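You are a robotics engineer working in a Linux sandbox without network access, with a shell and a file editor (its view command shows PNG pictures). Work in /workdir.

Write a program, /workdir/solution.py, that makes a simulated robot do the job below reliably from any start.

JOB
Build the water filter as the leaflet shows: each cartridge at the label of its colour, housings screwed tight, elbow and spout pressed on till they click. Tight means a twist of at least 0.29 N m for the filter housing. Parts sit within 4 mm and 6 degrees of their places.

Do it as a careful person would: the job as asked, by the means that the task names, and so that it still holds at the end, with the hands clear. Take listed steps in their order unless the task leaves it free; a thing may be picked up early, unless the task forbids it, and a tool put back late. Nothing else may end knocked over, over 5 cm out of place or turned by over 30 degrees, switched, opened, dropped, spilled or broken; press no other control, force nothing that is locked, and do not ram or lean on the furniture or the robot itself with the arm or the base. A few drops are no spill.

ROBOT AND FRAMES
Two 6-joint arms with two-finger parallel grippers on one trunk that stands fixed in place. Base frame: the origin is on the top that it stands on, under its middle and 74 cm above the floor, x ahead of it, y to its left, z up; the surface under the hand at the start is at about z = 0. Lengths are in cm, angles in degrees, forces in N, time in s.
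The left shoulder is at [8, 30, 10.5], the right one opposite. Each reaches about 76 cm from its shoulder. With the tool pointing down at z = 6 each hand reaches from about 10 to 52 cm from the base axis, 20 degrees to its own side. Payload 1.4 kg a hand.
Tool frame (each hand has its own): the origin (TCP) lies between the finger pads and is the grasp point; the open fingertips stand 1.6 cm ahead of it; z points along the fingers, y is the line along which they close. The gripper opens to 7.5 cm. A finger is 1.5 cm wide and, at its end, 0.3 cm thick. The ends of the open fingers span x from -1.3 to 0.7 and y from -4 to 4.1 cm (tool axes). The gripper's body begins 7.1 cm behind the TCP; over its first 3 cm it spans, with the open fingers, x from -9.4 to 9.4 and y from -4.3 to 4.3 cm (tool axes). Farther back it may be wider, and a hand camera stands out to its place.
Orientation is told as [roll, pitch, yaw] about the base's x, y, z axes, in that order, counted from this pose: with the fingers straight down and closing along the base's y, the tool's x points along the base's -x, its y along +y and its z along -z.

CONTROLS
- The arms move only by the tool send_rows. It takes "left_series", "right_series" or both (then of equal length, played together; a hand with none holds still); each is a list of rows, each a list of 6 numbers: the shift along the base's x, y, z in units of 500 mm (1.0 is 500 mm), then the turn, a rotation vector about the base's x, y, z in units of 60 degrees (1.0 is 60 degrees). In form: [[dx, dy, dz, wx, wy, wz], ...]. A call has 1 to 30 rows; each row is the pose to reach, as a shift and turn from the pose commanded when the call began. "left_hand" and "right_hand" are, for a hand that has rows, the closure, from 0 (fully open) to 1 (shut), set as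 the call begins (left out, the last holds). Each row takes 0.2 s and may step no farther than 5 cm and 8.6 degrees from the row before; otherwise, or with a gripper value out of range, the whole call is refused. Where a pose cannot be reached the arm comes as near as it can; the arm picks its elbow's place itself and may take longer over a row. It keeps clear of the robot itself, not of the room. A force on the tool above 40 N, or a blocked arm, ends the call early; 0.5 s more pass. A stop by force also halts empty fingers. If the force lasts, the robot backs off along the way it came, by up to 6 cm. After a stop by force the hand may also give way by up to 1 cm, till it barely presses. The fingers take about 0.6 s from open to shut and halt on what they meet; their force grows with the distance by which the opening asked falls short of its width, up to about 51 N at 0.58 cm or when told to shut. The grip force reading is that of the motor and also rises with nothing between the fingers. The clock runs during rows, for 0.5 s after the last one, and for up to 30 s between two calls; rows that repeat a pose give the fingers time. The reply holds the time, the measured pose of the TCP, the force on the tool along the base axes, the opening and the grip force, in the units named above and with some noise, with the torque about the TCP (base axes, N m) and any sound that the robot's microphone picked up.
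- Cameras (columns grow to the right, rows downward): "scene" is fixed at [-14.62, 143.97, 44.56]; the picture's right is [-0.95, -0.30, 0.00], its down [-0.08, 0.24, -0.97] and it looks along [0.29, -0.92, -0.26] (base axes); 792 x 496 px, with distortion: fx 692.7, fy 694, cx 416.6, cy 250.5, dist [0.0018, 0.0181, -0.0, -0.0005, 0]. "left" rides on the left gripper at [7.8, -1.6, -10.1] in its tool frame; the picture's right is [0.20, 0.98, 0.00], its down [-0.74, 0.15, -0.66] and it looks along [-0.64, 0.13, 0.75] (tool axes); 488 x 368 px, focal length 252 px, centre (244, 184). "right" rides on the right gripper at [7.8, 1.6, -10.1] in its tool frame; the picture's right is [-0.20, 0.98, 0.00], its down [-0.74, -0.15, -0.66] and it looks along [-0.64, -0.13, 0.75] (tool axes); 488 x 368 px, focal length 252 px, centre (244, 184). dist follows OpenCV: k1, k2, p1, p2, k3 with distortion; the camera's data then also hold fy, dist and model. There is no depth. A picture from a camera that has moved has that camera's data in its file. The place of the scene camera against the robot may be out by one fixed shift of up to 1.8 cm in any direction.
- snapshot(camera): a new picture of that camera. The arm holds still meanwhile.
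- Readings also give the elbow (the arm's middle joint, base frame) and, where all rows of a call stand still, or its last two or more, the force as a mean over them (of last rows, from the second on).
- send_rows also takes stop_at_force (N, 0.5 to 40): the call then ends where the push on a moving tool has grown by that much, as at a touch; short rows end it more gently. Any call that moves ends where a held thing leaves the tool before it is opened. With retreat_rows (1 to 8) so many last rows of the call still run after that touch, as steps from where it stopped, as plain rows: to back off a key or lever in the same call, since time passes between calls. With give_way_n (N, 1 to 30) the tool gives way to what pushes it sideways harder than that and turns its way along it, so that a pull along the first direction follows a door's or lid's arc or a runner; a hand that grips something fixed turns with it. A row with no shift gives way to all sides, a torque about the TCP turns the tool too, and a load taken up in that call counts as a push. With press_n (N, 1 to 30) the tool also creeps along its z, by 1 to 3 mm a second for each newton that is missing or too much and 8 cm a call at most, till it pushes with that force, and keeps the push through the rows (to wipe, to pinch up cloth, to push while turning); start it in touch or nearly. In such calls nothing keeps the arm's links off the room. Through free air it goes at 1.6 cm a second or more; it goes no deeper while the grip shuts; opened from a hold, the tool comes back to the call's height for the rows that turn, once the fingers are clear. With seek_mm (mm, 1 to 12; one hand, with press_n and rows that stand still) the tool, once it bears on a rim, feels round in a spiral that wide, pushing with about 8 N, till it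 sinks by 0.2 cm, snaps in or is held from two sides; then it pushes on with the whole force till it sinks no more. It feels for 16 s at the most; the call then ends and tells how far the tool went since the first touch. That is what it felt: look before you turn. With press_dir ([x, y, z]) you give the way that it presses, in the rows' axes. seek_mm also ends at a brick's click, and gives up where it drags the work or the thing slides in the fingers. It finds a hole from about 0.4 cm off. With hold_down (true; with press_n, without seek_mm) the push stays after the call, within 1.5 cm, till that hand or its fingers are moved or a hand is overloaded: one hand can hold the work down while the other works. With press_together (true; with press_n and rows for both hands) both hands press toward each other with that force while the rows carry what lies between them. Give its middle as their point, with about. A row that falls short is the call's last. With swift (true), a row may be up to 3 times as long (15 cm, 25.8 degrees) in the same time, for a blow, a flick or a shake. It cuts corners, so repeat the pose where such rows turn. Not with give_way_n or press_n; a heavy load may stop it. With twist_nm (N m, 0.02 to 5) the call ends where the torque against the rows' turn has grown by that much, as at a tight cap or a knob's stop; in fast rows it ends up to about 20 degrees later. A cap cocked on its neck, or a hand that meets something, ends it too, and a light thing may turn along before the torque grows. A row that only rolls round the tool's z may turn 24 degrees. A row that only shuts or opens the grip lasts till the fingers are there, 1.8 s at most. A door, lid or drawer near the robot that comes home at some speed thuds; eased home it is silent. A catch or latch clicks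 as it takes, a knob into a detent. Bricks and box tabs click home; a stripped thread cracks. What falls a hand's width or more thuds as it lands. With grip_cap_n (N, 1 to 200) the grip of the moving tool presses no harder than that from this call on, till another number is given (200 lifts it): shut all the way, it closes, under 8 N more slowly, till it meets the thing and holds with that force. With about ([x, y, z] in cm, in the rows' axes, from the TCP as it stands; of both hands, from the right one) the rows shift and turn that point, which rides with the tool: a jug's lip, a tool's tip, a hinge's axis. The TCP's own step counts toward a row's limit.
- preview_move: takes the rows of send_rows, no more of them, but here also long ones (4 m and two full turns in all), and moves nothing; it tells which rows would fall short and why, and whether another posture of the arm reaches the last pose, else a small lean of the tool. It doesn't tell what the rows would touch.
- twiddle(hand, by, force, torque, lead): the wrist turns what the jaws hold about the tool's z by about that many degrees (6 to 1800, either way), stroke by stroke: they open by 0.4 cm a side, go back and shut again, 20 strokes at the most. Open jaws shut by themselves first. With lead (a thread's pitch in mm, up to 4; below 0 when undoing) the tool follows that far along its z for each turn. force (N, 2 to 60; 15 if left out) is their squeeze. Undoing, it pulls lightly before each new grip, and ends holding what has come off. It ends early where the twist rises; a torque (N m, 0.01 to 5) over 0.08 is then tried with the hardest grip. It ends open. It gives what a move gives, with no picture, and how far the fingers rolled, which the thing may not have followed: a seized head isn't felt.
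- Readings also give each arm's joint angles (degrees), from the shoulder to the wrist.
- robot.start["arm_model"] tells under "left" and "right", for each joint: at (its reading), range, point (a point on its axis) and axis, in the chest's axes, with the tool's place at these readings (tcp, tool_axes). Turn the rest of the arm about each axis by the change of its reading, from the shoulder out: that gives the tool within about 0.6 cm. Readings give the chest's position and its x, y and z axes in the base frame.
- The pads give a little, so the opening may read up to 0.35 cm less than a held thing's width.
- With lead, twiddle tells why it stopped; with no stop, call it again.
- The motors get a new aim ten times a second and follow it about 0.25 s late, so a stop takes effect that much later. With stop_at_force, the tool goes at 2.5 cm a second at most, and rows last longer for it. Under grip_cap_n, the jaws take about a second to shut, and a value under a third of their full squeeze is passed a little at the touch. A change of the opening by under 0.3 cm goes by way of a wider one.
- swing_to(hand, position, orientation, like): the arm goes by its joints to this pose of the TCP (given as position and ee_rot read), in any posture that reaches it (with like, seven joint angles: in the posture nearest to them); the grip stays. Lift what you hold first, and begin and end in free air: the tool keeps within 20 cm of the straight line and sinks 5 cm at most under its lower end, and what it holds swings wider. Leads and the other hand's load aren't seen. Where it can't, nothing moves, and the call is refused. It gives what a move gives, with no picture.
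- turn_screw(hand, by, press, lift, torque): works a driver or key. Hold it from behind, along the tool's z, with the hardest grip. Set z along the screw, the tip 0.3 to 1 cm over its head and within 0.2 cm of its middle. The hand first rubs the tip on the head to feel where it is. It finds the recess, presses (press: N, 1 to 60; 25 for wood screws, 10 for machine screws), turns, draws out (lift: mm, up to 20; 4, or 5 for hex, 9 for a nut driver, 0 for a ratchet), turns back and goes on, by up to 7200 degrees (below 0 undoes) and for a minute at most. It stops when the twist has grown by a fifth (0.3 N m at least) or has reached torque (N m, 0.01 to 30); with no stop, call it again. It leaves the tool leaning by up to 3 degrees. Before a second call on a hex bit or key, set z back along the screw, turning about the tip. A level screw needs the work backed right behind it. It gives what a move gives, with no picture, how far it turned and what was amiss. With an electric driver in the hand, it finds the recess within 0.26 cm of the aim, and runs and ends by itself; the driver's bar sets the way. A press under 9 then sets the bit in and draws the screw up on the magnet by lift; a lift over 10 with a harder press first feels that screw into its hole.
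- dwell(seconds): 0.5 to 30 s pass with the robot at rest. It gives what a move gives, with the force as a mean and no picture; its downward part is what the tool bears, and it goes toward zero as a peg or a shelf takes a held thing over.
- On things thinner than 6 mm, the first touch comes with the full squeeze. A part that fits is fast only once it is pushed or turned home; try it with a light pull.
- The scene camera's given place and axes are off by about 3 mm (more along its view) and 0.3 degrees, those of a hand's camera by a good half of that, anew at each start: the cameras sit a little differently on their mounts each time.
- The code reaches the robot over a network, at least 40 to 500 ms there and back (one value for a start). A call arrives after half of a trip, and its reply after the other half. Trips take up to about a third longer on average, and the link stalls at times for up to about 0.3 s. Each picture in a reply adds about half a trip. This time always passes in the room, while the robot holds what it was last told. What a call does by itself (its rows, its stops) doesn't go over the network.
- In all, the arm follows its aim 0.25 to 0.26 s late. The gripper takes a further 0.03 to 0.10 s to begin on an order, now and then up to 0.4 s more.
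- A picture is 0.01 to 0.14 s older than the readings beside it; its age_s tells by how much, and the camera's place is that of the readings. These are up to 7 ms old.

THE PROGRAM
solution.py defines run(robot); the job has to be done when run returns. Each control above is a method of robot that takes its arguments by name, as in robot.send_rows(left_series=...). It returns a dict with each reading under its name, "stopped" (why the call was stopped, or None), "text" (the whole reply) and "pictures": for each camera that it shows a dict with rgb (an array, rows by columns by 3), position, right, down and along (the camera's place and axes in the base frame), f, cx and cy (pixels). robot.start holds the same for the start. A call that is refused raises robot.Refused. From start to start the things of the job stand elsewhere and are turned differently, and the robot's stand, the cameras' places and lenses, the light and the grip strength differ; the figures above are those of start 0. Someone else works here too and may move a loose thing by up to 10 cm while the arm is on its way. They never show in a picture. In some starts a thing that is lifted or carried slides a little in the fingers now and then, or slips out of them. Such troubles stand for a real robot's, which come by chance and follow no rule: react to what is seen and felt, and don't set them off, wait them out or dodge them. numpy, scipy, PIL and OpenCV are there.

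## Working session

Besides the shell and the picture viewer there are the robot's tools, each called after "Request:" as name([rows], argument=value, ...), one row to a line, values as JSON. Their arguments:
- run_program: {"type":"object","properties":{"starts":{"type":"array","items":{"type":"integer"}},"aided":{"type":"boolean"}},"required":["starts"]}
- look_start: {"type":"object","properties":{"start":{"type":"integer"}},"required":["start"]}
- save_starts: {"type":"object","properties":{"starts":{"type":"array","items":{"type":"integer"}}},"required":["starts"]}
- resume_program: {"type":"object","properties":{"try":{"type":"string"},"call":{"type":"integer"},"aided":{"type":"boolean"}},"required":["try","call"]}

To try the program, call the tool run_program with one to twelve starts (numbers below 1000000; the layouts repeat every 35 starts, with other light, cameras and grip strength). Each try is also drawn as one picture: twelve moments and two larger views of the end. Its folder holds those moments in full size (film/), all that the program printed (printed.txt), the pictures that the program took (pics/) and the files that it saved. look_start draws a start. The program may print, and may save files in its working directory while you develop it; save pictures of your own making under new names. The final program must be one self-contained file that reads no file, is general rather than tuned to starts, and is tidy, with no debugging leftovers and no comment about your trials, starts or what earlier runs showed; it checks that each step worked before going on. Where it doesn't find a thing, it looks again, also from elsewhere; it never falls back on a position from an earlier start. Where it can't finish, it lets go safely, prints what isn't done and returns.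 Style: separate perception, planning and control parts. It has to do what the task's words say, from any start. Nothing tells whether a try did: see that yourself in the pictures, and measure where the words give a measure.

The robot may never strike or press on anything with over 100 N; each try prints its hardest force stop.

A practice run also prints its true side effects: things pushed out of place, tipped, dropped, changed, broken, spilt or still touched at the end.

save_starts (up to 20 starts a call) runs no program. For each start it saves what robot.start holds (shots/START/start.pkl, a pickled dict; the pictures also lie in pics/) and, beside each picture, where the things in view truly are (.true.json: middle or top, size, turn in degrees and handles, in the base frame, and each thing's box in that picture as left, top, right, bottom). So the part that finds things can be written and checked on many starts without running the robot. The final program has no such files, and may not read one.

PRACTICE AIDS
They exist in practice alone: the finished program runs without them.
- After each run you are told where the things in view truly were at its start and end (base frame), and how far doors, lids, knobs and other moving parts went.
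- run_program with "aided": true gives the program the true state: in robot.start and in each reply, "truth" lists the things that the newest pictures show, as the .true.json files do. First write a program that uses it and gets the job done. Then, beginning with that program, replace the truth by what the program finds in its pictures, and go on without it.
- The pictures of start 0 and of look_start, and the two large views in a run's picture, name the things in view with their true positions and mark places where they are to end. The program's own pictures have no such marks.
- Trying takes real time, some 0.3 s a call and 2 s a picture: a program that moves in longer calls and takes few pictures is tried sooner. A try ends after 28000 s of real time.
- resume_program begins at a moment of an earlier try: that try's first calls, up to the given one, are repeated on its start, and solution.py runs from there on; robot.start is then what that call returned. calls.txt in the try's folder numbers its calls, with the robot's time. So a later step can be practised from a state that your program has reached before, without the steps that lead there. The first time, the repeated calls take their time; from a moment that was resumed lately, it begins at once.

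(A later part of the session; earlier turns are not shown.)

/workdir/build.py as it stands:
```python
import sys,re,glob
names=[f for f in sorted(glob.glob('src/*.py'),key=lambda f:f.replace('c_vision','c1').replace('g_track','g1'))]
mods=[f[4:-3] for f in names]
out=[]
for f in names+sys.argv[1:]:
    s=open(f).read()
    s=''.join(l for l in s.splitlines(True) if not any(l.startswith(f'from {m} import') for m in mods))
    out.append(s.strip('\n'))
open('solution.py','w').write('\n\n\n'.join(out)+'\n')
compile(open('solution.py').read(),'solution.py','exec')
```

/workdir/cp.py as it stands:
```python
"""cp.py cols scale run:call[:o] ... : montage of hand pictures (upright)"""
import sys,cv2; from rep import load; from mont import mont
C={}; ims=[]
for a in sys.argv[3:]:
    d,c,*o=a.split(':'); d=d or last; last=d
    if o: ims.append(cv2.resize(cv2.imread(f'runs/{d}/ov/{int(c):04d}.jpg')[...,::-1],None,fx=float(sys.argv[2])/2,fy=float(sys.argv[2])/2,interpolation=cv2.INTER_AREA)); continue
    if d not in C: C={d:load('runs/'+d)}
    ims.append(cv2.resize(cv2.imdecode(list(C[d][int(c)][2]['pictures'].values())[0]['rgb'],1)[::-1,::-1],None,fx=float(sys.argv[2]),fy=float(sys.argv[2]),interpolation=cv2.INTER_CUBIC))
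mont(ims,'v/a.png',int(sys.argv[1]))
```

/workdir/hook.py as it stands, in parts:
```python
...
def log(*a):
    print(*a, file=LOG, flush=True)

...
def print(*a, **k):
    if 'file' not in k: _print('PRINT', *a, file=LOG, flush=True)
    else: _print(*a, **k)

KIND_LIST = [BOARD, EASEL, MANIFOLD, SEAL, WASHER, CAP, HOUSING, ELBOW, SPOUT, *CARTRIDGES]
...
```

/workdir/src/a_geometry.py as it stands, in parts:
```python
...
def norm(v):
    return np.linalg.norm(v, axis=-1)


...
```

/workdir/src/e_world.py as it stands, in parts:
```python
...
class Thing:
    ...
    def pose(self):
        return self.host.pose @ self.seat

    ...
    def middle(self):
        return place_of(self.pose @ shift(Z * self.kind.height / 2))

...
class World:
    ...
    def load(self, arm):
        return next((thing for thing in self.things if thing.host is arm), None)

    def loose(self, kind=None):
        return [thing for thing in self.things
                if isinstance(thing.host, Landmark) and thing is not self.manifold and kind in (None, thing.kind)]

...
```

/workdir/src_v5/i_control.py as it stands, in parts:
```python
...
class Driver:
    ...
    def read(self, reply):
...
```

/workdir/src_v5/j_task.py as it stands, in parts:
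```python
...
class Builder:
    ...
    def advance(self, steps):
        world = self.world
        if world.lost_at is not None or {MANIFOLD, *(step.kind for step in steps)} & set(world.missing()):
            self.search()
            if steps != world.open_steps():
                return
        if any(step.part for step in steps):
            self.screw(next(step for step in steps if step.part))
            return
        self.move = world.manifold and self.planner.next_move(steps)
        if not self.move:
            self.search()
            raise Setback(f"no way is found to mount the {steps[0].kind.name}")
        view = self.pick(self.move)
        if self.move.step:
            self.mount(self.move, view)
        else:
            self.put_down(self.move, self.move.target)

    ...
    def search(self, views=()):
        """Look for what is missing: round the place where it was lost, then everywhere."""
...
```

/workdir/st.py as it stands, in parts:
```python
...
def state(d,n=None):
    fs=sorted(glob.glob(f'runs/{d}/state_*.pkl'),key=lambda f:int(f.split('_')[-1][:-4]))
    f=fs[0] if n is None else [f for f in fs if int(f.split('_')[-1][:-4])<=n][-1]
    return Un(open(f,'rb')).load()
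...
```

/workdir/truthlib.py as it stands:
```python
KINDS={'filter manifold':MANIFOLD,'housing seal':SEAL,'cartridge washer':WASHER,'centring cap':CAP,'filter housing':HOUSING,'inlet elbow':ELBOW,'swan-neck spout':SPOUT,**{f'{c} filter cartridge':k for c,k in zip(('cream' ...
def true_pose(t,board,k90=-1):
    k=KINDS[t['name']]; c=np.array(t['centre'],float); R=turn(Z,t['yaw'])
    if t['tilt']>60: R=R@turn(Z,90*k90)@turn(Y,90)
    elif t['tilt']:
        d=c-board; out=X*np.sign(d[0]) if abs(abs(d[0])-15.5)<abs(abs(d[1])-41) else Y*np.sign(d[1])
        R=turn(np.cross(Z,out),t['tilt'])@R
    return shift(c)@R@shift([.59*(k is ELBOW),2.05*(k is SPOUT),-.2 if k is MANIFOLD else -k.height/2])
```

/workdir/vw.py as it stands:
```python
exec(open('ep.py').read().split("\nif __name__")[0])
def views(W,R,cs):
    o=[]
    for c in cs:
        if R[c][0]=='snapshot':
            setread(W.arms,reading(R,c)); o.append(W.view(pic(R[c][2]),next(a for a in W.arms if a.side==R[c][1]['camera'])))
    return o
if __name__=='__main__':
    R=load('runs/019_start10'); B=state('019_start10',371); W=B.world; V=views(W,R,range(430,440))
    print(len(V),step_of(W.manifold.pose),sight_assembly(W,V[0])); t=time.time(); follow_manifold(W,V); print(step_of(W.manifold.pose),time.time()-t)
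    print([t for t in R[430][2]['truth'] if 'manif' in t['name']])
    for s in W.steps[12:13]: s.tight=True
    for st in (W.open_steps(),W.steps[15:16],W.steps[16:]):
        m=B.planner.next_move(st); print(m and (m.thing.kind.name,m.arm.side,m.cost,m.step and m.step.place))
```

Request:
run_program(starts=[70,73,74,76,78,79,82,84,87,89,100,103], aided=true)

```text
start 70: the program ran to its end; ended at 1548 s after 788 calls; force stops 0; side effects: none; picture: runs/021_start70/film.png
truly, at the start (base frame, cm): filter manifold middle [33.5, 16.0, 4.1], turned -90.0 degrees; housing seal middle [25.5, 39.5, 1.7], turned -90.0 degrees; cartridge washer middle [45.0, 23.5, 1.6], turned -90.0 degrees; centring cap middle [12.3, 20.2, 0.9], turned 179.0 degrees; housing seal middle [35.0, 39.5, 1.7], turned -90.0 degrees; cartridge washer middle [45.0, 16.0, 1.6], turned -90.0 degrees; centring cap middle [29.3, -21.7, 1.6], turned 90.0 degrees; housing seal middle [44.5, 39.5, 1.7], turned -90.0 degrees; cartridge washer middle [45.0, 8.5, 1.6], turned -90.0 degrees; orange filter cartridge middle [25.7, 56.6, 4.7], turned -173.0 degrees; centring cap middle [49.6, -9.5, 1.6], turned 101.0 degrees; filter housing middle [17.3, -8.6, 6.1], turned -75.0 degrees; filter housing middle [30.6, -7.7, 6.4], turned 26.0 degrees; filter housing middle [46.7, -18.2, 6.4], turned -147.0 degrees; inlet elbow middle [43.0, 33.4, 2.4], turned -17.0 degrees; swan-neck spout middle [45.0, 1.5, 7.1], turned -90.0 degrees
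truly, at the end (base frame, cm): filter manifold middle [33.5, 16.0, 4.1], turned -90.0 degrees; housing seal middle [33.5, 24.4, 4.1], turned -30.0 degrees; cream filter cartridge middle [33.5, 24.4, 10.1], turned 148.0 degrees; centring cap middle [33.4, 16.0, 14.4], turned 55.0 degrees; housing seal middle [33.4, 7.6, 4.1], turned 106.0 degrees; black filter cartridge middle [33.5, 16.0, 10.2], turned 30.0 degrees; centring cap middle [33.5, 24.4, 14.3], turned 130.0 degrees; housing seal middle [33.4, 16.0, 4.1], turned 102.0 degrees; orange filter cartridge middle [33.4, 7.6, 10.2], turned 55.0 degrees; centring cap middle [33.4, 7.6, 14.4], turned 105.0 degrees; filter housing middle [33.5, 16.0, 10.1], turned -61.0 degrees; filter housing middle [33.5, 24.4, 10.1], turned 50.0 degrees; filter housing middle [33.4, 7.6, 10.1], turned -122.0 degrees; inlet elbow middle [33.5, 30.8, 5.9], turned -91.0 degrees; swan-neck spout middle [31.4, 1.7, 10.6], turned -90.0 degrees

start 73: the program ran to its end; ended at 1310 s after 749 calls; force stops 0; side effects: none; picture: runs/021_start73/film.png
truly, at the start (base frame, cm): filter manifold middle [27.6, 11.4, 4.1], turned -89.0 degrees; housing seal middle [25.5, 34.5, 1.7], turned -90.0 degrees; cartridge washer middle [45.0, 18.5, 1.6], turned -90.0 degrees; cream filter cartridge middle [31.7, 44.1, 4.7], turned 122.0 degrees; centring cap middle [11.4, -1.6, 0.9], turned 115.0 degrees; housing seal middle [35.0, 34.5, 1.7], turned -90.0 degrees; cartridge washer middle [45.0, 11.0, 1.6], turned -90.0 degrees; black filter cartridge middle [43.5, 50.4, 4.7], turned 71.0 degrees; centring cap middle [43.5, -26.8, 1.6], turned -179.0 degrees; housing seal middle [44.5, 34.5, 1.7], turned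 -90.0 degrees; orange filter cartridge middle [13.8, 41.1, 4.0], turned 31.0 degrees; centring cap middle [37.3, -12.4, 1.6], turned 162.0 degrees; filter housing middle [22.6, -23.5, 6.4], turned -32.0 degrees; filter housing middle [36.6, -23.0, 6.4], turned -80.0 degrees; filter housing middle [59.1, -15.9, 5.7], turned 26.0 degrees; inlet elbow middle [50.2, 23.8, 2.4], turned -95.0 degrees
truly, at the end (base frame, cm): filter manifold middle [27.6, 11.4, 4.1], turned -89.0 degrees; housing seal middle [27.8, 3.1, 4.1], turned -144.0 degrees; cream filter cartridge middle [27.3, 19.8, 10.1], turned 136.0 degrees; centring cap middle [27.5, 11.4, 14.4], turned 45.0 degrees; housing seal middle [27.6, 11.4, 4.1], turned -148.0 degrees; black filter cartridge middle [27.6, 11.4, 10.2], turned -130.0 degrees; centring cap middle [27.7, 3.1, 14.4], turned 54.0 degrees; housing seal middle [27.4, 19.9, 4.1], turned -25.0 degrees; orange filter cartridge middle [27.7, 3.0, 10.2], turned -169.0 degrees; centring cap middle [27.3, 19.8, 14.3], turned -127.0 degrees; filter housing middle [27.4, 19.8, 10.1], turned -2.0 degrees; filter housing middle [27.6, 11.4, 10.1], turned -34.0 degrees; filter housing middle [27.8, 3.0, 10.1], turned 58.0 degrees; inlet elbow middle [27.2, 26.3, 5.9], turned -89.0 degrees; swan-neck spout middle [25.8, -2.9, 10.6], turned -89.0 degrees

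start 74: the program ran to its end; ended at 1505 s after 674 calls; force stops 0; side effects: purifier housing1 is still touched; picture: runs/021_start74/film.png
truly, at the start (base frame, cm): filter manifold middle [24.0, 18.8, 4.1], turned -90.0 degrees; housing seal middle [20.5, 39.5, 1.7], turned -90.0 degrees; cartridge washer middle [40.0, 23.5, 1.6], turned -90.0 degrees; cream filter cartridge middle [25.8, 53.0, 4.7], turned -172.0 degrees; housing seal middle [30.0, 39.5, 1.7], turned -90.0 degrees; cartridge washer middle [40.0, 16.0, 1.6], turned -90.0 degrees; black filter cartridge middle [33.3, 59.6, 4.0], turned -4.0 degrees; centring cap middle [39.6, -21.2, 1.6], turned -168.0 degrees; housing seal middle [39.5, 39.5, 1.7], turned -90.0 degrees; cartridge washer middle [40.0, 8.5, 1.6], turned -90.0 degrees; orange filter cartridge middle [11.1, 40.1, 4.0], turned 68.0 degrees; centring cap middle [16.4, -5.0, 1.6], turned 91.0 degrees; filter housing middle [17.6, -19.6, 6.4], turned -170.0 degrees; filter housing middle [28.7, -17.1, 6.4], turned -24.0 degrees; filter housing middle [54.9, -13.6, 2.8], turned 91.0 degrees; inlet elbow middle [36.5, 30.9, 2.4], turned 25.0 degrees
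truly, at the end (base frame, cm): filter manifold middle [24.0, 18.9, 4.1], turned -90.0 degrees; housing seal middle [24.0, 10.4, 4.2], turned 73.0 degrees; cream filter cartridge middle [24.0, 27.3, 10.1], turned 128.0 degrees; centring cap middle [24.0, 27.3, 14.3], turned -125.0 degrees; housing seal middle [24.0, 18.8, 4.1], turned -134.0 degrees; black filter cartridge middle [24.1, 18.9, 10.2], turned -91.0 degrees; housing seal middle [24.0, 27.3, 4.1], turned -102.0 degrees; orange filter cartridge middle [24.0, 10.4, 10.2], turned 66.0 degrees; filter housing middle [24.1, 27.3, 10.1], turned -132.0 degrees; filter housing middle [13.3, 22.2, 3.2], turned -27.0 degrees; filter housing middle [24.0, 18.9, 10.1], turned 80.0 degrees; inlet elbow middle [24.1, 33.7, 5.9], turned -90.0 degrees; swan-neck spout middle [40.0, 1.5, 7.1], turned -90.0 degrees; grey drying board middle [30.5, 16.0, 0.7], turned -90.0 degrees; water filter leaflet middle [59.0, 17.9, 13.3], turned -88.0 degrees

start 76: the program ran to its end; ended at 1888 s after 913 calls; force stops 0; side effects: none; picture: runs/021_start76/film.png
truly, at the start (base frame, cm): filter manifold middle [35.4, 10.3, 4.1], turned -88.0 degrees; housing seal middle [25.5, 34.5, 1.7], turned -90.0 degrees; cartridge washer middle [45.0, 18.5, 1.6], turned -90.0 degrees; cream filter cartridge middle [32.3, 48.3, 4.7], turned -170.0 degrees; centring cap middle [11.7, 13.6, 0.9], turned 0.0 degrees; housing seal middle [35.0, 34.5, 1.7], turned -90.0 degrees; cartridge washer middle [45.0, 11.0, 1.6], turned -90.0 degrees; centring cap middle [23.6, -1.6, 1.6], turned 176.0 degrees; housing seal middle [44.5, 34.5, 1.7], turned -90.0 degrees; cartridge washer middle [45.0, 3.5, 1.6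], turned -90.0 degrees; orange filter cartridge middle [23.5, 50.4, 4.7], turned 52.0 degrees; centring cap middle [25.5, -16.6, 1.6], turned -166.0 degrees; filter housing middle [6.8, -12.0, 5.7], turned 137.0 degrees; filter housing middle [34.6, -25.1, 6.4], turned 39.0 degrees; filter housing middle [46.3, -12.2, 6.4], turned 100.0 degrees; inlet elbow middle [47.9, 25.7, 2.4], turned -176.0 degrees
truly, at the end (base frame, cm): filter manifold middle [35.4, 10.3, 4.1], turned -88.0 degrees; housing seal middle [35.4, 10.3, 4.1], turned -41.0 degrees; cream filter cartridge middle [35.1, 18.7, 10.1], turned 91.0 degrees; centring cap middle [35.1, 18.6, 14.3], turned -67.0 degrees; housing seal middle [35.1, 18.7, 4.1], turned -123.0 degrees; black filter cartridge middle [35.4, 10.3, 10.2], turned 48.0 degrees; centring cap middle [35.4, 10.3, 14.4], turned 173.0 degrees; housing seal middle [35.7, 1.8, 4.1], turned 69.0 degrees; cartridge washer middle [35.4, 10.2, 5.9], turned -21.0 degrees; orange filter cartridge middle [35.7, 1.9, 10.2], turned -45.0 degrees; centring cap middle [35.6, 1.9, 14.4], turned -138.0 degrees; filter housing middle [35.7, 1.9, 10.1], turned -23.0 degrees; filter housing middle [35.4, 10.3, 10.1], turned 76.0 degrees; filter housing middle [35.1, 18.7, 10.1], turned 136.0 degrees; inlet elbow middle [42.6, 1.4, 2.3], turned -162.0 degrees; swan-neck spout middle [33.9, -4.0, 10.6], turned -90.0 degrees

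start 78: the program ran to its end; ended at 1653 s after 859 calls; force stops 0; side effects: none; picture: runs/021_start78/film.png
truly, at the start (base frame, cm): filter manifold middle [33.5, 16.0, 4.1], turned -90.0 degrees; housing seal middle [25.5, 39.5, 1.7], turned -90.0 degrees; cartridge washer middle [45.0, 23.5, 1.6], turned -90.0 degrees; cream filter cartridge middle [41.0, 48.3, 4.7], turned -46.0 degrees; centring cap middle [22.7, 11.5, 1.6], turned -44.0 degrees; housing seal middle [35.0, 39.5, 1.7], turned -90.0 degrees; cartridge washer middle [45.0, 16.0, 1.6], turned -90.0 degrees; black filter cartridge middle [55.8, 41.1, 4.0], turned 74.0 degrees; centring cap middle [6.9, -9.8, 0.9], turned 121.0 degrees; housing seal middle [44.5, 39.5, 1.7], turned -90.0 degrees; cartridge washer middle [45.0, 8.5, 1.6], turned -90.0 degrees; orange filter cartridge middle [28.3, 63.5, 4.0], turned 87.0 degrees; centring cap middle [50.1, -20.7, 1.6], turned 170.0 degrees; filter housing middle [21.1, -7.3, 6.4], turned 107.0 degrees; filter housing middle [33.9, -20.0, 6.4], turned 70.0 degrees; filter housing middle [49.8, -12.9, 6.4], turned -124.0 degrees
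truly, at the end (base frame, cm): filter manifold middle [33.5, 16.0, 4.1], turned -90.0 degrees; housing seal middle [33.5, 7.6, 4.1], turned -12.0 degrees; cream filter cartridge middle [33.5, 24.4, 10.1], turned 30.0 degrees; centring cap middle [33.5, 24.4, 14.3], turned 36.0 degrees; housing seal middle [33.5, 16.0, 4.1], turned 169.0 degrees; black filter cartridge middle [33.4, 16.0, 10.2], turned 91.0 degrees; centring cap middle [33.4, 16.0, 14.4], turned -103.0 degrees; housing seal middle [33.5, 24.5, 4.1], turned -8.0 degrees; orange filter cartridge middle [33.5, 7.6, 10.2], turned 38.0 degrees; centring cap middle [33.4, 7.7, 14.4], turned 138.0 degrees; filter housing middle [33.5, 7.6, 10.1], turned -22.0 degrees; filter housing middle [33.5, 24.4, 10.1], turned 170.0 degrees; filter housing middle [33.5, 16.0, 10.1], turned -79.0 degrees; inlet elbow middle [48.0, -21.6, 1.7], turned 85.0 degrees; swan-neck spout middle [31.4, 1.8, 10.6], turned -90.0 degrees

start 79: the program ran to its end; ended at 1434 s after 788 calls; force stops 0; side effects: none; picture: runs/021_start79/film.png
truly, at the start (base frame, cm): filter manifold middle [33.5, 6.0, 4.1], turned -90.0 degrees; housing seal middle [25.5, 29.5, 1.7], turned -90.0 degrees; cartridge washer middle [45.0, 13.5, 1.6], turned -90.0 degrees; cream filter cartridge middle [31.2, 40.2, 4.7], turned 118.0 degrees; centring cap middle [20.9, 5.9, 1.6], turned 26.0 degrees; housing seal middle [35.0, 29.5, 1.7], turned -90.0 degrees; cartridge washer middle [45.0, 6.0, 1.6], turned -90.0 degrees; black filter cartridge middle [39.3, 40.2, 4.7], turned 36.0 degrees; centring cap middle [39.1, -23.7, 1.6], turned 2.0 degrees; housing seal middle [44.5, 29.5, 1.7], turned -90.0 degrees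; cartridge washer middle [45.0, -1.5, 1.6], turned -90.0 degrees; orange filter cartridge middle [34.7, 50.8, 4.0], turned -138.0 degrees; centring cap middle [49.1, -19.7, 1.6], turned 42.0 degrees; filter housing middle [24.4, -26.5, 6.4], turned 78.0 degrees; filter housing middle [38.1, -32.1, 6.4], turned -178.0 degrees; filter housing middle [47.8, -30.6, 6.4], turned 51.0 degrees
truly, at the end (base frame, cm): filter manifold middle [33.5, 6.0, 4.1], turned -90.0 degrees; housing seal middle [33.5, 14.4, 4.1], turned -120.0 degrees; cream filter cartridge middle [33.5, 14.4, 10.1], turned 123.0 degrees; centring cap middle [33.5, 6.0, 14.4], turned 11.0 degrees; housing seal middle [33.6, 6.0, 4.1], turned -128.0 degrees; black filter cartridge middle [33.5, 6.0, 10.2], turned -31.0 degrees; centring cap middle [33.5, -2.5, 14.4], turned 173.0 degrees; housing seal middle [33.5, -2.4, 4.1], turned -43.0 degrees; orange filter cartridge middle [33.5, -2.5, 10.2], turned -176.0 degrees; centring cap middle [33.4, 14.4, 14.3], turned 81.0 degrees; filter housing middle [33.5, 14.4, 10.1], turned 97.0 degrees; filter housing middle [33.5, 6.0, 10.1], turned -138.0 degrees; filter housing middle [33.5, -2.4, 10.1], turned 100.0 degrees; inlet elbow middle [33.6, 20.8, 5.9], turned -94.0 degrees; swan-neck spout middle [31.5, -8.3, 10.6], turned -91.0 degrees

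start 82: the program ran to its end; ended at 2170 s after 1029 calls; force stops 0; side effects: none; picture: runs/021_start82/film.png
truly, at the start (base frame, cm): filter manifold middle [33.5, -14.0, 4.1], turned -90.0 degrees; housing seal middle [25.5, 9.5, 1.7], turned -90.0 degrees; cartridge washer middle [45.0, -6.5, 1.6], turned -90.0 degrees; cream filter cartridge middle [40.9, 26.3, 4.7], turned 86.0 degrees; centring cap middle [24.3, -30.3, 1.6], turned 176.0 degrees; housing seal middle [35.0, 9.5, 1.7], turned -90.0 degrees; cartridge washer middle [45.0, -14.0, 1.6], turned -90.0 degrees; black filter cartridge middle [50.8, 20.4, 4.7], turned -18.0 degrees; centring cap middle [18.2, -12.0, 1.3], turned -82.0 degrees; housing seal middle [44.5, 9.5, 1.7], turned -90.0 degrees; cartridge washer middle [45.0, -21.5, 1.6], turned -90.0 degrees; orange filter cartridge middle [32.8, 24.8, 4.7], turned 56.0 degrees; centring cap middle [10.4, -45.5, 0.9], turned -12.0 degrees; filter housing middle [25.7, -53.5, 6.4], turned 20.0 degrees; filter housing middle [30.3, -43.5, 6.4], turned 175.0 degrees; filter housing middle [48.1, -49.0, 6.4], turned 43.0 degrees
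truly, at the end (base frame, cm): filter manifold middle [33.5, -14.0, 4.1], turned -90.0 degrees; housing seal middle [33.5, -5.7, 4.1], turned -37.0 degrees; cream filter cartridge middle [33.5, -5.6, 10.1], turned 51.0 degrees; centring cap middle [25.4, -38.5, 1.6], turned 174.0 degrees; housing seal middle [33.5, -14.0, 4.1], turned -99.0 degrees; black filter cartridge middle [33.5, -14.0, 10.2], turned -62.0 degrees; centring cap middle [33.5, -14.0, 14.4], turned -67.0 degrees; housing seal middle [33.4, -22.4, 4.1], turned -166.0 degrees; orange filter cartridge middle [33.5, -22.4, 10.2], turned 11.0 degrees; centring cap middle [33.5, -5.6, 14.3], turned -132.0 degrees; filter housing middle [33.5, -5.6, 10.1], turned 44.0 degrees; filter housing middle [33.5, -22.4, 10.1], turned -136.0 degrees; filter housing middle [33.5, -14.0, 10.1], turned 25.0 degrees; inlet elbow middle [41.3, 12.7, 1.7], turned -16.0 degrees; swan-neck spout middle [31.4, -28.3, 10.6], turned -91.0 degrees

start 84: the program ran to its end; ended at 2971 s after 1204 calls; force stops 0; side effects: none; picture: runs/021_start84/film.png
truly, at the start (base frame, cm): filter manifold middle [33.5, 6.0, 4.1], turned -90.0 degrees; housing seal middle [25.5, 29.5, 1.7], turned -90.0 degrees; cartridge washer middle [45.0, 13.5, 1.6], turned -90.0 degrees; cream filter cartridge middle [25.2, 41.3, 4.7], turned -118.0 degrees; centring cap middle [40.1, -31.4, 1.6], turned 129.0 degrees; housing seal middle [35.0, 29.5, 1.7], turned -90.0 degrees; cartridge washer middle [45.0, 6.0, 1.6], turned -90.0 degrees; black filter cartridge middle [50.0, 52.5, 1.9], turned -6.0 degrees; centring cap middle [14.0, -7.1, 0.9], turned 67.0 degrees; housing seal middle [44.5, 29.5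, 1.7], turned -90.0 degrees; cartridge washer middle [45.0, -1.5, 1.6], turned -90.0 degrees; orange filter cartridge middle [13.1, 23.4, 4.0], turned -160.0 degrees; centring cap middle [24.6, -1.3, 1.6], turned 93.0 degrees; filter housing middle [23.5, -21.0, 6.4], turned 127.0 degrees; filter housing middle [33.8, -19.4, 6.4], turned 88.0 degrees; filter housing middle [46.4, -17.2, 6.4], turned 51.0 degrees
truly, at the end (base frame, cm): filter manifold middle [33.5, 6.0, 4.1], turned -90.0 degrees; housing seal middle [37.1, 19.5, 4.3], turned 23.0 degrees; cream filter cartridge middle [33.5, 14.4, 10.1], turned 149.0 degrees; centring cap middle [33.4, 14.3, 14.3], turned -164.0 degrees; housing seal middle [33.5, 14.3, 4.1], turned 93.0 degrees; black filter cartridge middle [33.4, 6.0, 10.2], turned 34.0 degrees; centring cap middle [33.4, 5.9, 14.4], turned 58.0 degrees; housing seal middle [33.5, 6.0, 4.1], turned 93.0 degrees; orange filter cartridge middle [33.4, -2.5, 10.2], turned 78.0 degrees; centring cap middle [33.4, -2.4, 14.4], turned 134.0 degrees; filter housing middle [33.5, 14.4, 10.1], turned 122.0 degrees; filter housing middle [33.5, -2.4, 10.1], turned -110.0 degrees; filter housing middle [33.5, 6.0, 10.1], turned 75.0 degrees; inlet elbow middle [51.6, 17.1, 1.7], turned -164.0 degrees; swan-neck spout middle [31.4, -8.3, 10.6], turned -90.0 degrees

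start 87: the program ran to its end; ended at 2023 s after 1466 calls; force stops 0; side effects: purifier top0 is still touched; picture: runs/021_start87/film.png
truly, at the start (base frame, cm): filter manifold middle [33.5, -14.0, 4.1], turned -90.0 degrees; housing seal middle [25.5, 9.5, 1.7], turned -90.0 degrees; cartridge washer middle [45.0, -6.5, 1.6], turned -90.0 degrees; centring cap middle [37.1, -52.7, 1.6], turned 88.0 degrees; housing seal middle [35.0, 9.5, 1.7], turned -90.0 degrees; cartridge washer middle [45.0, -14.0, 1.6], turned -90.0 degrees; black filter cartridge middle [36.2, 25.2, 4.7], turned -62.0 degrees; centring cap middle [12.8, -18.3, 0.9], turned -29.0 degrees; housing seal middle [44.5, 9.5, 1.7], turned -90.0 degrees; cartridge washer middle [45.0, -21.5, 1.6], turned -90.0 degrees; orange filter cartridge middle [12.2, -2.1, 4.0], turned -6.0 degrees; centring cap middle [45.0, -40.3, 1.6], turned -145.0 degrees; filter housing middle [13.7, -48.3, 5.7], turned -116.0 degrees; filter housing middle [33.5, -44.2, 6.4], turned -114.0 degrees; filter housing middle [45.0, -48.1, 6.4], turned 94.0 degrees; inlet elbow middle [42.3, -1.8, 2.4], turned 23.0 degrees
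truly, at the end (base frame, cm): filter manifold middle [33.6, -14.0, 4.1], turned -90.0 degrees; housing seal middle [33.5, -5.5, 4.2], turned -60.0 degrees; cream filter cartridge middle [33.5, -5.5, 10.1], turned 121.0 degrees; centring cap middle [33.3, -22.5, 15.1], turned 110.0 degrees; housing seal middle [33.6, -13.9, 4.2], turned 133.0 degrees; black filter cartridge middle [33.5, -13.9, 10.2], turned -115.0 degrees; centring cap middle [33.5, -5.5, 14.3], turned -44.0 degrees; housing seal middle [33.5, -22.4, 4.2], turned -105.0 degrees; orange filter cartridge middle [33.7, -22.4, 10.2], turned 166.0 degrees; centring cap middle [33.5, -14.0, 14.4], turned 175.0 degrees; filter housing middle [13.7, -48.3, 5.7], turned -116.0 degrees; filter housing middle [33.5, -44.2, 6.4], turned -114.0 degrees; filter housing middle [45.0, -48.1, 6.4], turned 95.0 degrees; inlet elbow middle [42.3, -1.8, 2.4], turned 23.0 degrees; swan-neck spout middle [13.1, 19.6, 1.2], turned 56.0 degrees; grey drying board middle [35.5, -14.0, 0.7], turned -90.0 degrees

start 89: the program ran to its end; ended at 1876 s after 944 calls; force stops 0; side effects: none; picture: runs/021_start89/film.png
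truly, at the start (base frame, cm): filter manifold middle [33.5, 11.0, 4.1], turned -90.0 degrees; housing seal middle [25.5, 34.5, 1.7], turned -90.0 degrees; cartridge washer middle [45.0, 18.5, 1.6], turned -90.0 degrees; cream filter cartridge middle [37.3, 41.7, 4.7], turned 70.0 degrees; centring cap middle [10.5, -3.0, 0.9], turned -38.0 degrees; housing seal middle [35.0, 34.5, 1.7], turned -90.0 degrees; cartridge washer middle [45.0, 11.0, 1.6], turned -90.0 degrees; black filter cartridge middle [47.2, 42.7, 4.7], turned -173.0 degrees; centring cap middle [22.4, 2.8, 1.6], turned 144.0 degrees; housing seal middle [44.5, 34.5, 1.7], turned -90.0 degrees; cartridge washer middle [45.0, 3.5, 1.6], turned -90.0 degrees; orange filter cartridge middle [30.9, 49.3, 4.7], turned -172.0 degrees; centring cap middle [42.4, -27.2, 1.6], turned 165.0 degrees; filter housing middle [20.5, -20.2, 6.4], turned 20.0 degrees; filter housing middle [32.5, -25.4, 6.4], turned -145.0 degrees; filter housing middle [47.2, -19.1, 6.4], turned 167.0 degrees
truly, at the end (base frame, cm): filter manifold middle [33.3, 11.0, 4.1], turned -91.0 degrees; housing seal middle [33.4, 19.5, 4.1], turned -124.0 degrees; cream filter cartridge middle [33.4, 19.4, 10.1], turned 26.0 degrees; centring cap middle [33.4, 19.5, 14.3], turned 85.0 degrees; housing seal middle [33.2, 2.7, 4.1], turned -165.0 degrees; black filter cartridge middle [33.3, 11.1, 10.2], turned 145.0 degrees; centring cap middle [33.2, 11.0, 14.4], turned 121.0 degrees; housing seal middle [33.3, 11.1, 4.1], turned -86.0 degrees; orange filter cartridge middle [33.2, 2.6, 10.2], turned 108.0 degrees; centring cap middle [33.2, 2.6, 14.4], turned 98.0 degrees; filter housing middle [33.4, 19.4, 10.1], turned 83.0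 degrees; filter housing middle [33.2, 2.6, 10.1], turned -55.0 degrees; filter housing middle [33.3, 11.0, 10.1], turned -140.0 degrees; inlet elbow middle [52.6, 28.9, 1.6], turned -86.0 degrees; swan-neck spout middle [48.3, -2.8, 1.9], turned -55.0 degrees

start 100: the program ran to its end; ended at 2327 s after 973 calls; force stops 0; side effects: none; picture: runs/021_start100/film.png
truly, at the start (base frame, cm): filter manifold middle [30.2, 17.4, 4.1], turned -93.0 degrees; housing seal middle [25.5, 39.5, 1.7], turned -90.0 degrees; cartridge washer middle [45.0, 23.5, 1.6], turned -90.0 degrees; cream filter cartridge middle [37.0, 51.7, 4.7], turned 131.0 degrees; centring cap middle [13.7, 4.6, 0.9], turned -3.0 degrees; housing seal middle [35.0, 39.5, 1.7], turned -90.0 degrees; cartridge washer middle [45.0, 16.0, 1.6], turned -90.0 degrees; black filter cartridge middle [57.1, 42.9, 4.0], turned -178.0 degrees; centring cap middle [48.9, -19.2, 1.6], turned 131.0 degrees; housing seal middle [44.5, 39.5, 1.7], turned -90.0 degrees; cartridge washer middle [45.0, 8.5, 1.6], turned -90.0 degrees; orange filter cartridge middle [25.5, 49.5, 4.7], turned -90.0 degrees; centring cap middle [12.9, -6.0, 0.9], turned 130.0 degrees; filter housing middle [13.8, -15.0, 2.8], turned -99.0 degrees; filter housing middle [39.1, -19.1, 6.4], turned 169.0 degrees; filter housing middle [44.0, -8.8, 6.4], turned 95.0 degrees
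truly, at the end (base frame, cm): filter manifold middle [30.2, 17.4, 4.1], turned -93.0 degrees; housing seal middle [30.7, 25.7, 4.1], turned -117.0 degrees; cream filter cartridge middle [30.7, 25.7, 10.1], turned 94.0 degrees; centring cap middle [30.7, 25.7, 14.3], turned 79.0 degrees; housing seal middle [30.2, 17.4, 4.1], turned -130.0 degrees; black filter cartridge middle [30.2, 17.4, 10.2], turned 140.0 degrees; centring cap middle [30.2, 17.4, 14.4], turned 111.0 degrees; housing seal middle [29.7, 8.9, 4.1], turned -134.0 degrees; orange filter cartridge middle [29.7, 9.0, 10.2], turned 177.0 degrees; centring cap middle [15.0, 5.2, 0.9], turned -83.0 degrees; filter housing middle [29.7, 9.0, 10.1], turned 43.0 degrees; filter housing middle [30.2, 17.4, 10.1], turned 178.0 degrees; filter housing middle [30.7, 25.8, 10.1], turned 141.0 degrees; inlet elbow middle [31.0, 32.2, 5.9], turned -94.0 degrees; swan-neck spout middle [12.4, -1.1, 1.2], turned 56.0 degrees

start 103: the program ran to its end; ended at 1890 s after 896 calls; force stops 0; side effects: none; picture: runs/021_start103/film.png
truly, at the start (base frame, cm): filter manifold middle [33.5, 6.0, 4.1], turned -90.0 degrees; housing seal middle [25.5, 29.5, 1.7], turned -90.0 degrees; cartridge washer middle [45.0, 13.5, 1.6], turned -90.0 degrees; cream filter cartridge middle [42.8, 38.9, 4.7], turned -49.0 degrees; centring cap middle [26.6, -32.1, 1.6], turned -88.0 degrees; housing seal middle [35.0, 29.5, 1.7], turned -90.0 degrees; cartridge washer middle [45.0, 6.0, 1.6], turned -90.0 degrees; black filter cartridge middle [55.5, 33.4, 4.0], turned -80.0 degrees; centring cap middle [12.1, -11.0, 0.9], turned -75.0 degrees; housing seal middle [44.5, 29.5, 1.7], turned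 -90.0 degrees; cartridge washer middle [45.0, -1.5, 1.6], turned -90.0 degrees; orange filter cartridge middle [36.3, 45.5, 4.7], turned 161.0 degrees; centring cap middle [39.7, -14.8, 1.6], turned 67.0 degrees; filter housing middle [22.9, -12.8, 6.4], turned -30.0 degrees; filter housing middle [36.5, -28.4, 6.4], turned -120.0 degrees; filter housing middle [46.3, -28.8, 6.4], turned -5.0 degrees
truly, at the end (base frame, cm): filter manifold middle [33.5, 6.0, 4.1], turned -90.0 degrees; housing seal middle [33.5, 14.4, 4.1], turned -110.0 degrees; cream filter cartridge middle [33.4, 14.4, 10.1], turned -69.0 degrees; centring cap middle [33.4, -2.4, 14.4], turned -7.0 degrees; housing seal middle [33.5, 6.0, 4.1], turned -72.0 degrees; black filter cartridge middle [33.4, 5.9, 10.2], turned -73.0 degrees; centring cap middle [33.5, 14.3, 14.3], turned -47.0 degrees; housing seal middle [33.5, -2.4, 4.1], turned -127.0 degrees; orange filter cartridge middle [33.4, -2.4, 10.2], turned 141.0 degrees; centring cap middle [33.4, 5.9, 14.4], turned 65.0 degrees; filter housing middle [33.5, 14.4, 10.1], turned -77.0 degrees; filter housing middle [33.5, 6.0, 10.1], turned -85.0 degrees; filter housing middle [33.5, -2.4, 10.1], turned 28.0 degrees; inlet elbow middle [39.7, 22.3, 2.1], turned -110.0 degrees; swan-neck spout middle [33.1, 0.6, 4.8], turned 180.0 degrees
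```

```bash
cd /workdir; ./summ 021 | sed 's/is found to mount the //; s/the commanded pose.*one//; s/was stopped in row [0-9]* ([a-z ]*)//; s/END cpu//; s/   */ /g' | cut -c1-140 | awk '/^==/{printf "\n%s\n",$0;next}{printf "%s;",$0}'
```

```text
== runs/021_start100 280 pics; 95 mem 247 MB wall 67 | misses: 
 the cap isn't where it was. @427; INJECTED drop cap. @459; no way cap. @586,609,632,656,678,700; SKIPPED cap @701; INJECTED drop housing. @726; the left arm : the held thing left the tool; . @757; INJECTED drop elbow. @1236; INJECTED drop spout. @1369; no way spout. @1402,1425,1449,1472,1497; SKIPPED spout @1498; The filter is built. @1500;
== runs/021_start103 251 pics; 152 mem 249 MB wall 58 | misses: 
 INJECTED drop washer. @195; INJECTED drop cap. @483; the left arm : the held thing left the tool; . @658; the right arm : the held thing left the tool; . @689; INJECTED drop elbow. @1137; the elbow isn't where it was. @1160; no way elbow. @1199,1221,1244; SKIPPED elbow @1245; INJECTED drop spout. @1266; no way spout. @1298,1320,1342,1364,1386; SKIPPED spout @1387; The filter is built. @1389;
== runs/021_start70 209 pics; 60 mem 246 MB wall 51 | misses: 
 INJECTED wrong manifold belief @60; the manifold isn't where it was. @69; INJECTED drop cream cartridge. @367; INJECTED drop cap. @657; INJECTED drop spout. @1200; The filter is built. @1322;
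== runs/021_start73 197 pics; 56 mem 245 MB wall 46 | misses: 1 washer 
 INJECTED wrong manifold belief @61; the manifold isn't where it was. @70; INJECTED drop black cartridge. @422; INJECTED drop cap. @633; INJECTED drop spout. @1206; The filter is built. @1265;
== runs/021_start74 198 pics; 68 mem 241 MB wall 80 | misses: 
 INJECTED drop cap. @518; INJECTED drop housing. @594; the housing isn't where it was. @890; no way housing. @922,945,968,991; SKIPPED housing @992; INJECTED drop elbow. @1013; WALL LIMIT @1088;
== runs/021_start76 249 pics; 205 mem 394 MB wall 59 | misses: 1 washer 
 INJECTED drop seal. @107; INJECTED wrong manifold belief @225; the manifold isn't where it was. @234; INJECTED drop housing. @704; INJECTED drop elbow. @1172; no way elbow. @1272,1295,1317,1339; SKIPPED elbow @1340; The filter is built. @1430;
== runs/021_start78 231 pics; 73 mem 263 MB wall 56 | misses: 10 cap 1 spout 
 INJECTED wrong manifold belief @60; INJECTED drop seal. @64; the seal isn't in the fingers. @180; the seal has moved. @189; INJECTED drop housing. @746; INJECTED drop elbow. @1184; no way elbow. @1218,1240,1263,1287; SKIPPED elbow @1288; The filter is built. @1408;
== runs/021_start79 199 pics; 59 mem 246 MB wall 49 | misses: 
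 INJECTED wrong manifold belief @191; the manifold isn't where it was. @200; INJECTED drop orange cartridge. @451; INJECTED drop cap. @573; INJECTED drop spout. @1207; The filter is built. @1329;
== runs/021_start82 305 pics; 97 mem 246 MB wall 66 | misses: 2 cap 16 seal 
 the right arm : the held thing left the tool; . @351; INJECTED drop washer. @462; INJECTED drop cap. @709; the cap isn't where it was. @774; no way cap. @864,887,910,933,955,978; SKIPPED cap @979; INJECTED drop elbow. @1375; no way elbow. @1410,1433,1456,1479; SKIPPED elbow @1480; INJECTED drop spout. @1500; The filter is built. @1622;
== runs/021_start84 383 pics; 418 mem 366 MB wall 81 | misses: 1 housing 
 INJECTED wrong manifold belief @64; INJECTED drop seal. @68; the seal isn't where it was. @179; no way seal. @290,377,471,560,648; SKIPPED seal @649; INJECTED drop housing. @1085; INJECTED drop elbow. @1538; no way elbow. @1569,1591,1613,1635; SKIPPED elbow @1636; The filter is built. @1720;
== runs/021_start87 385 pics; 78 mem 244 MB wall 77 | misses: 166 cap 
 INJECTED drop washer. @277; INJECTED drop cap. @517; INJECTED drop spout. @589; the cap doesn't go on. @967; a pose is out of reach. @971,975; the cap doesn't go on. @1356,1805,2181; WALL LIMIT @2480;
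== runs/021_start89 273 pics; 81 mem 245 MB wall 59 | misses: 12 seal 
 the cap has moved. @585; INJECTED drop cap. @609; INJECTED drop housing. @887; INJECTED drop elbow. @1220; no way elbow. @1253,1275,1298,1321; SKIPPED elbow @1322; INJECTED drop spout. @1343; no way spout. @1376,1399,1421,1443,1466; SKIPPED spout @1467; The filter is built. @1469;
```

```bash
cd /workdir && python build.py truthlib.py hook.py && cat > fa.py <<'E'
exec(open('vw.py').read().split("\nif __name__")[0])
def drops(run):
    for d in sorted(glob.glob(f'runs/{run}_start*')):
        L=open(d+'/log.txt').read().split('\n')
        for i,l in enumerate(L):
            if 'INJECTED drop' in l:
                adv=[int(re.search(r'call (\d+)',m)[1]) for m in L[i:] if m.startswith('===')]
                yield d[5:],l.split('drop ')[1][:-1],adv+[9999]
if __name__=='__main__':
    R={}
    for d,name,adv in drops('021'):
        if name not in sys.argv[1:]: continue
        if d not in R: R={d:load('runs/'+d)}
        k=next(k for k in KIND_LIST if k.name==name); B0=state(d,adv[0]); W=state(d,adv[1]).world
        T={(*t['centre'],t['tilt'],t['yaw']) for c in range(adv[0],min(adv[1],adv[0]+14,len(R[d]))) if R[d][c][0]=='snapshot' for t in R[d][c][2]['truth'] if KINDS.get(t['name']) is k and all(norm(o.middle-t['centre'])>1 for o in B0.world.things if o.kind is k)}
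        print(d[9:],name,adv[:2],'true',list(T)[:2],'est',[(t.middle.round(1),t.pose[2,:3].round(1)) for t in W.loose(k) if all(norm(o.middle-t.middle)>1 for o in B0.world.things)])
E
python fa.py elbow spout cap | sed 's/array//g' | sort -k2,2
```

```text
100 cap [282, 312] true [(17.2, 3.4, 0.9, 180, -64.0)] est [(([17.2,  3.3,  1. ]), ([-0., -0., -1.]))]
103 cap [305, 338] true [(29.3, 9.4, 4.8, 0, 88.0)] est []
70 cap [412, 444] true [(49.6, -9.6, 1.6, 0, 101.0)] est []
73 cap [383, 416] true [(17.1, 6.2, 0.9, 0, 106.0)] est []
74 cap [317, 349] true [(39.4, -21.1, 1.6, 0, -168.0)] est []
79 cap [361, 393] true [(21.1, 6.1, 1.6, 0, 26.0)] est []
82 cap [441, 472] true [(25.4, -9.8, 1.6, 0, -72.0)] est [(([25.6, -9.5,  1.6]), ([-0., -0.,  1.]))]
87 cap [324, 353] true [(41.0, -29.9, 1.6, 180, 170.0)] est [(([ 41.2, -29.8,   1.6]), ([0., 0., 1.]))]
89 cap [373, 404] true [(23.7, 7.4, 1.6, 0, 146.0)] est [(([23.7,  7.4,  1.6]), ([-0., -0.,  1.]))]
100 elbow [804, 827] true [] est [(([28. , -9.8,  2.3]), ([ 0., -0.,  1.]))]
103 elbow [703, 717] true [] est []
74 elbow [644, 9999] true [] est []
76 elbow [743, 825] true [] est [(([ -6.4, -23.3,   0.5]), ([-0.2, -0.9, -0.3]))]
78 elbow [724, 750] true [(48.0, -21.6, 1.7, 95, 85.0)] est [(([ 48.7, -21.2,   1.5]), ([ 0.1,  1. , -0.2]))]
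82 elbow [877, 904] true [] est [(([42. , 12.6,  1.7]), ([0.2, 1. , 0.1]))]
84 elbow [1100, 1123] true [] est [(([51.4, 17. ,  1.6]), ([-0.1, -1. ,  0.1]))]
89 elbow [747, 772] true [] est [(([52.6, 28.5,  1.6]), ([ 0.5, -0.6,  0.6]))]
100 spout [868, 893] true [] est [(([13.2, -2.9,  1.3]), ([-1. , -0.1, -0.1]))]
103 spout [799, 823] true [] est [(([33.9,  2.3,  4.8]), ([ 1. ,  0. , -0.1]))]
70 spout [735, 760] true [(31.3, -4.9, 1.9, 98, 61.0)] est [(([ 34.1, -21.8,   7.1]), ([0., 0., 1.]))]
73 spout [714, 9999] true [(14.9, 1.7, 6.4, 0, 147.0)] est []
79 spout [735, 759] true [] est [(([ 35.9, -31.8,   7.1]), ([-0.,  0.,  1.]))]
82 spout [976, 998] true [] est [(([ 26.6, -52.8,   7.2]), ([ 0., -0.,  1.]))]
87 spout [369, 608] true [] est [(([15.1, 19.6,  1.3]), ([ 1. , -0.2, -0.2]))]
89 spout [844, 869] true [] est [(([46.2, -2.9,  1.8]), ([-1. , -0.1, -0.1]))]
```

```bash
cd /workdir && for d in runs/01[45689]_start* runs/02[01]_start*; do awk -v d=${d#runs/0} '/^MOVE/{k=$2; m=NR; s=0; done=0; n++; t=($4=="tilt"?$5:$6)} /rel before/{s=1} /left the tool/&&/^#/&&!done{printf "%s:%s(move %d,tilt %s,%s)%s; ", d,k,n,t,$2,(s?"S":""); done=1}' $d/log.txt; done | sed 's/_start/_/g'; echo; echo "big in-hand shifts:"; python - <<'E'
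import glob,re,numpy as np
for d in sorted(glob.glob('runs/019_*')+glob.glob('runs/02[01]_*')):
    held=0;o=[]
    for l in open(d+'/log.txt'):
        if l.startswith('MOVE'): k=l.split()[1]; held=0
        if "hand': 1.0" in l: held=1
        if 'rel before' in l or 'PRINT' in l or '===' in l or re.search(r"hand': 0\.",l): held=0
        if held and l.startswith('   fit '+k):
            held+=1; m=np.linalg.norm(np.array(l.split('[')[1].split(']')[0].split(),float)); t=float(re.search(r'turn (\S+)',l)[1])
            if held>2 and (m>.45 or t>7): o.append(f'{k} {m:.1f}/{t:.0f}')
    if o: print(d[6:].replace('start',''),o,end='; ')
E
python cp.py 4 1 021_start87:326 :355 :357 :364 
```

```text
14_12:seal(move 2,tilt 20,t136); 14_12:seal(move 3,tilt 30,t371)S; 14_3:seal(move 2,tilt -0,t196)S; 15_32:orange(move 14,tilt 60,t614); 16_21:seal(move 2,tilt -0,t144); 18_13:spout(move 18,tilt 56,t1296)S; 19_1:housing(move 14,tilt 35,t736); 19_11:seal(move 4,tilt -0,t271); 19_11:seal(move 7,tilt 40,t517)S; 19_16:seal(move 2,tilt -0,t134); 19_21:housing(move 16,tilt 35,t556); 19_24:seal(move 2,tilt -0,t150); 19_24:black(move 9,tilt -45,t409); 20_62:seal(move 1,tilt -0,t115); 21_100:housing(move 15,tilt 45,t1089); 21_103:housing(move 15,tilt 45,t634); 21_103:housing(move 16,tilt 45,t676); 21_82:seal(move 3,tilt 30,t349)S; 
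big in-hand shifts:
21_103 ['cream 0.5/0']; 21_76 ['spout 0.6/1']; 21_79 ['cap 0.5/8', 'housing 0.7/5']; 
```

```bash
cd /workdir && ls && wc -l src/*.py && ls runs 2>/dev/null | tail -20
```

```text
base0.py
build.py
cal5.pkl
cp.py
crop.py
cz.py
dev.py
dump.py
dump2.py
e1.py
e2.py
e3.py
e4.py
elv.pkl
elv.py
elw.py
elx.py
ep.py
ep2.py
epi
ev.py
ev2.py
exp1.py
exp2.py
exp3.py
exp4.py
exp_prev.py
explib.py
fa.py
fing.py
fr.py
gather.py
geo.py
gripmask.pkl
hfit.py
hook.py
hs.py
inject.py
kin.py
lag.pkl
lg
ll
manposes.pkl
mont.py
par
pics
pk.py
pv.py
pv2.py
pv3.py
q.py
q2.py
q3.py
rep.py
runs
seed.py
shape_man.py
shape_parts.py
shapefit.py
shots
slides.py
solution.py
spoutviews.pkl
src
src_v1
src_v2
src_v3
src_v4
src_v5
st.py
start0
sub.py
summ
sv.py
t1.py
t10.py
t11.py
t12.py
t13.py
t14.py
t15.py
t2.py
t3.py
t4.py
t5.py
t6.py
t7.py
t8.py
t9.py
tdet.py
tfall.py
tp
tplan.py
tq.py
tr.py
truthlib.py
ts.py
v
views_elbow.pkl
views_spout.pkl
vw.py
   205 src/a_geometry.py
   195 src/b_arm.py
    86 src/c2_atlas.py
   310 src/c_vision.py
   175 src/d_parts.py
   178 src/e_world.py
    73 src/f_detect.py
   261 src/g2_find.py
   185 src/g_track.py
   473 src/h_plan.py
   164 src/i_control.py
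   385 src/j_task.py
  2690 total
020_start55
020_start58
020_start61
020_start62
020_start64
020_start66
020_start67
020_start69
021_start100
021_start103
021_start70
021_start73
021_start74
021_start76
021_start78
021_start79
021_start82
021_start84
021_start87
021_start89
```

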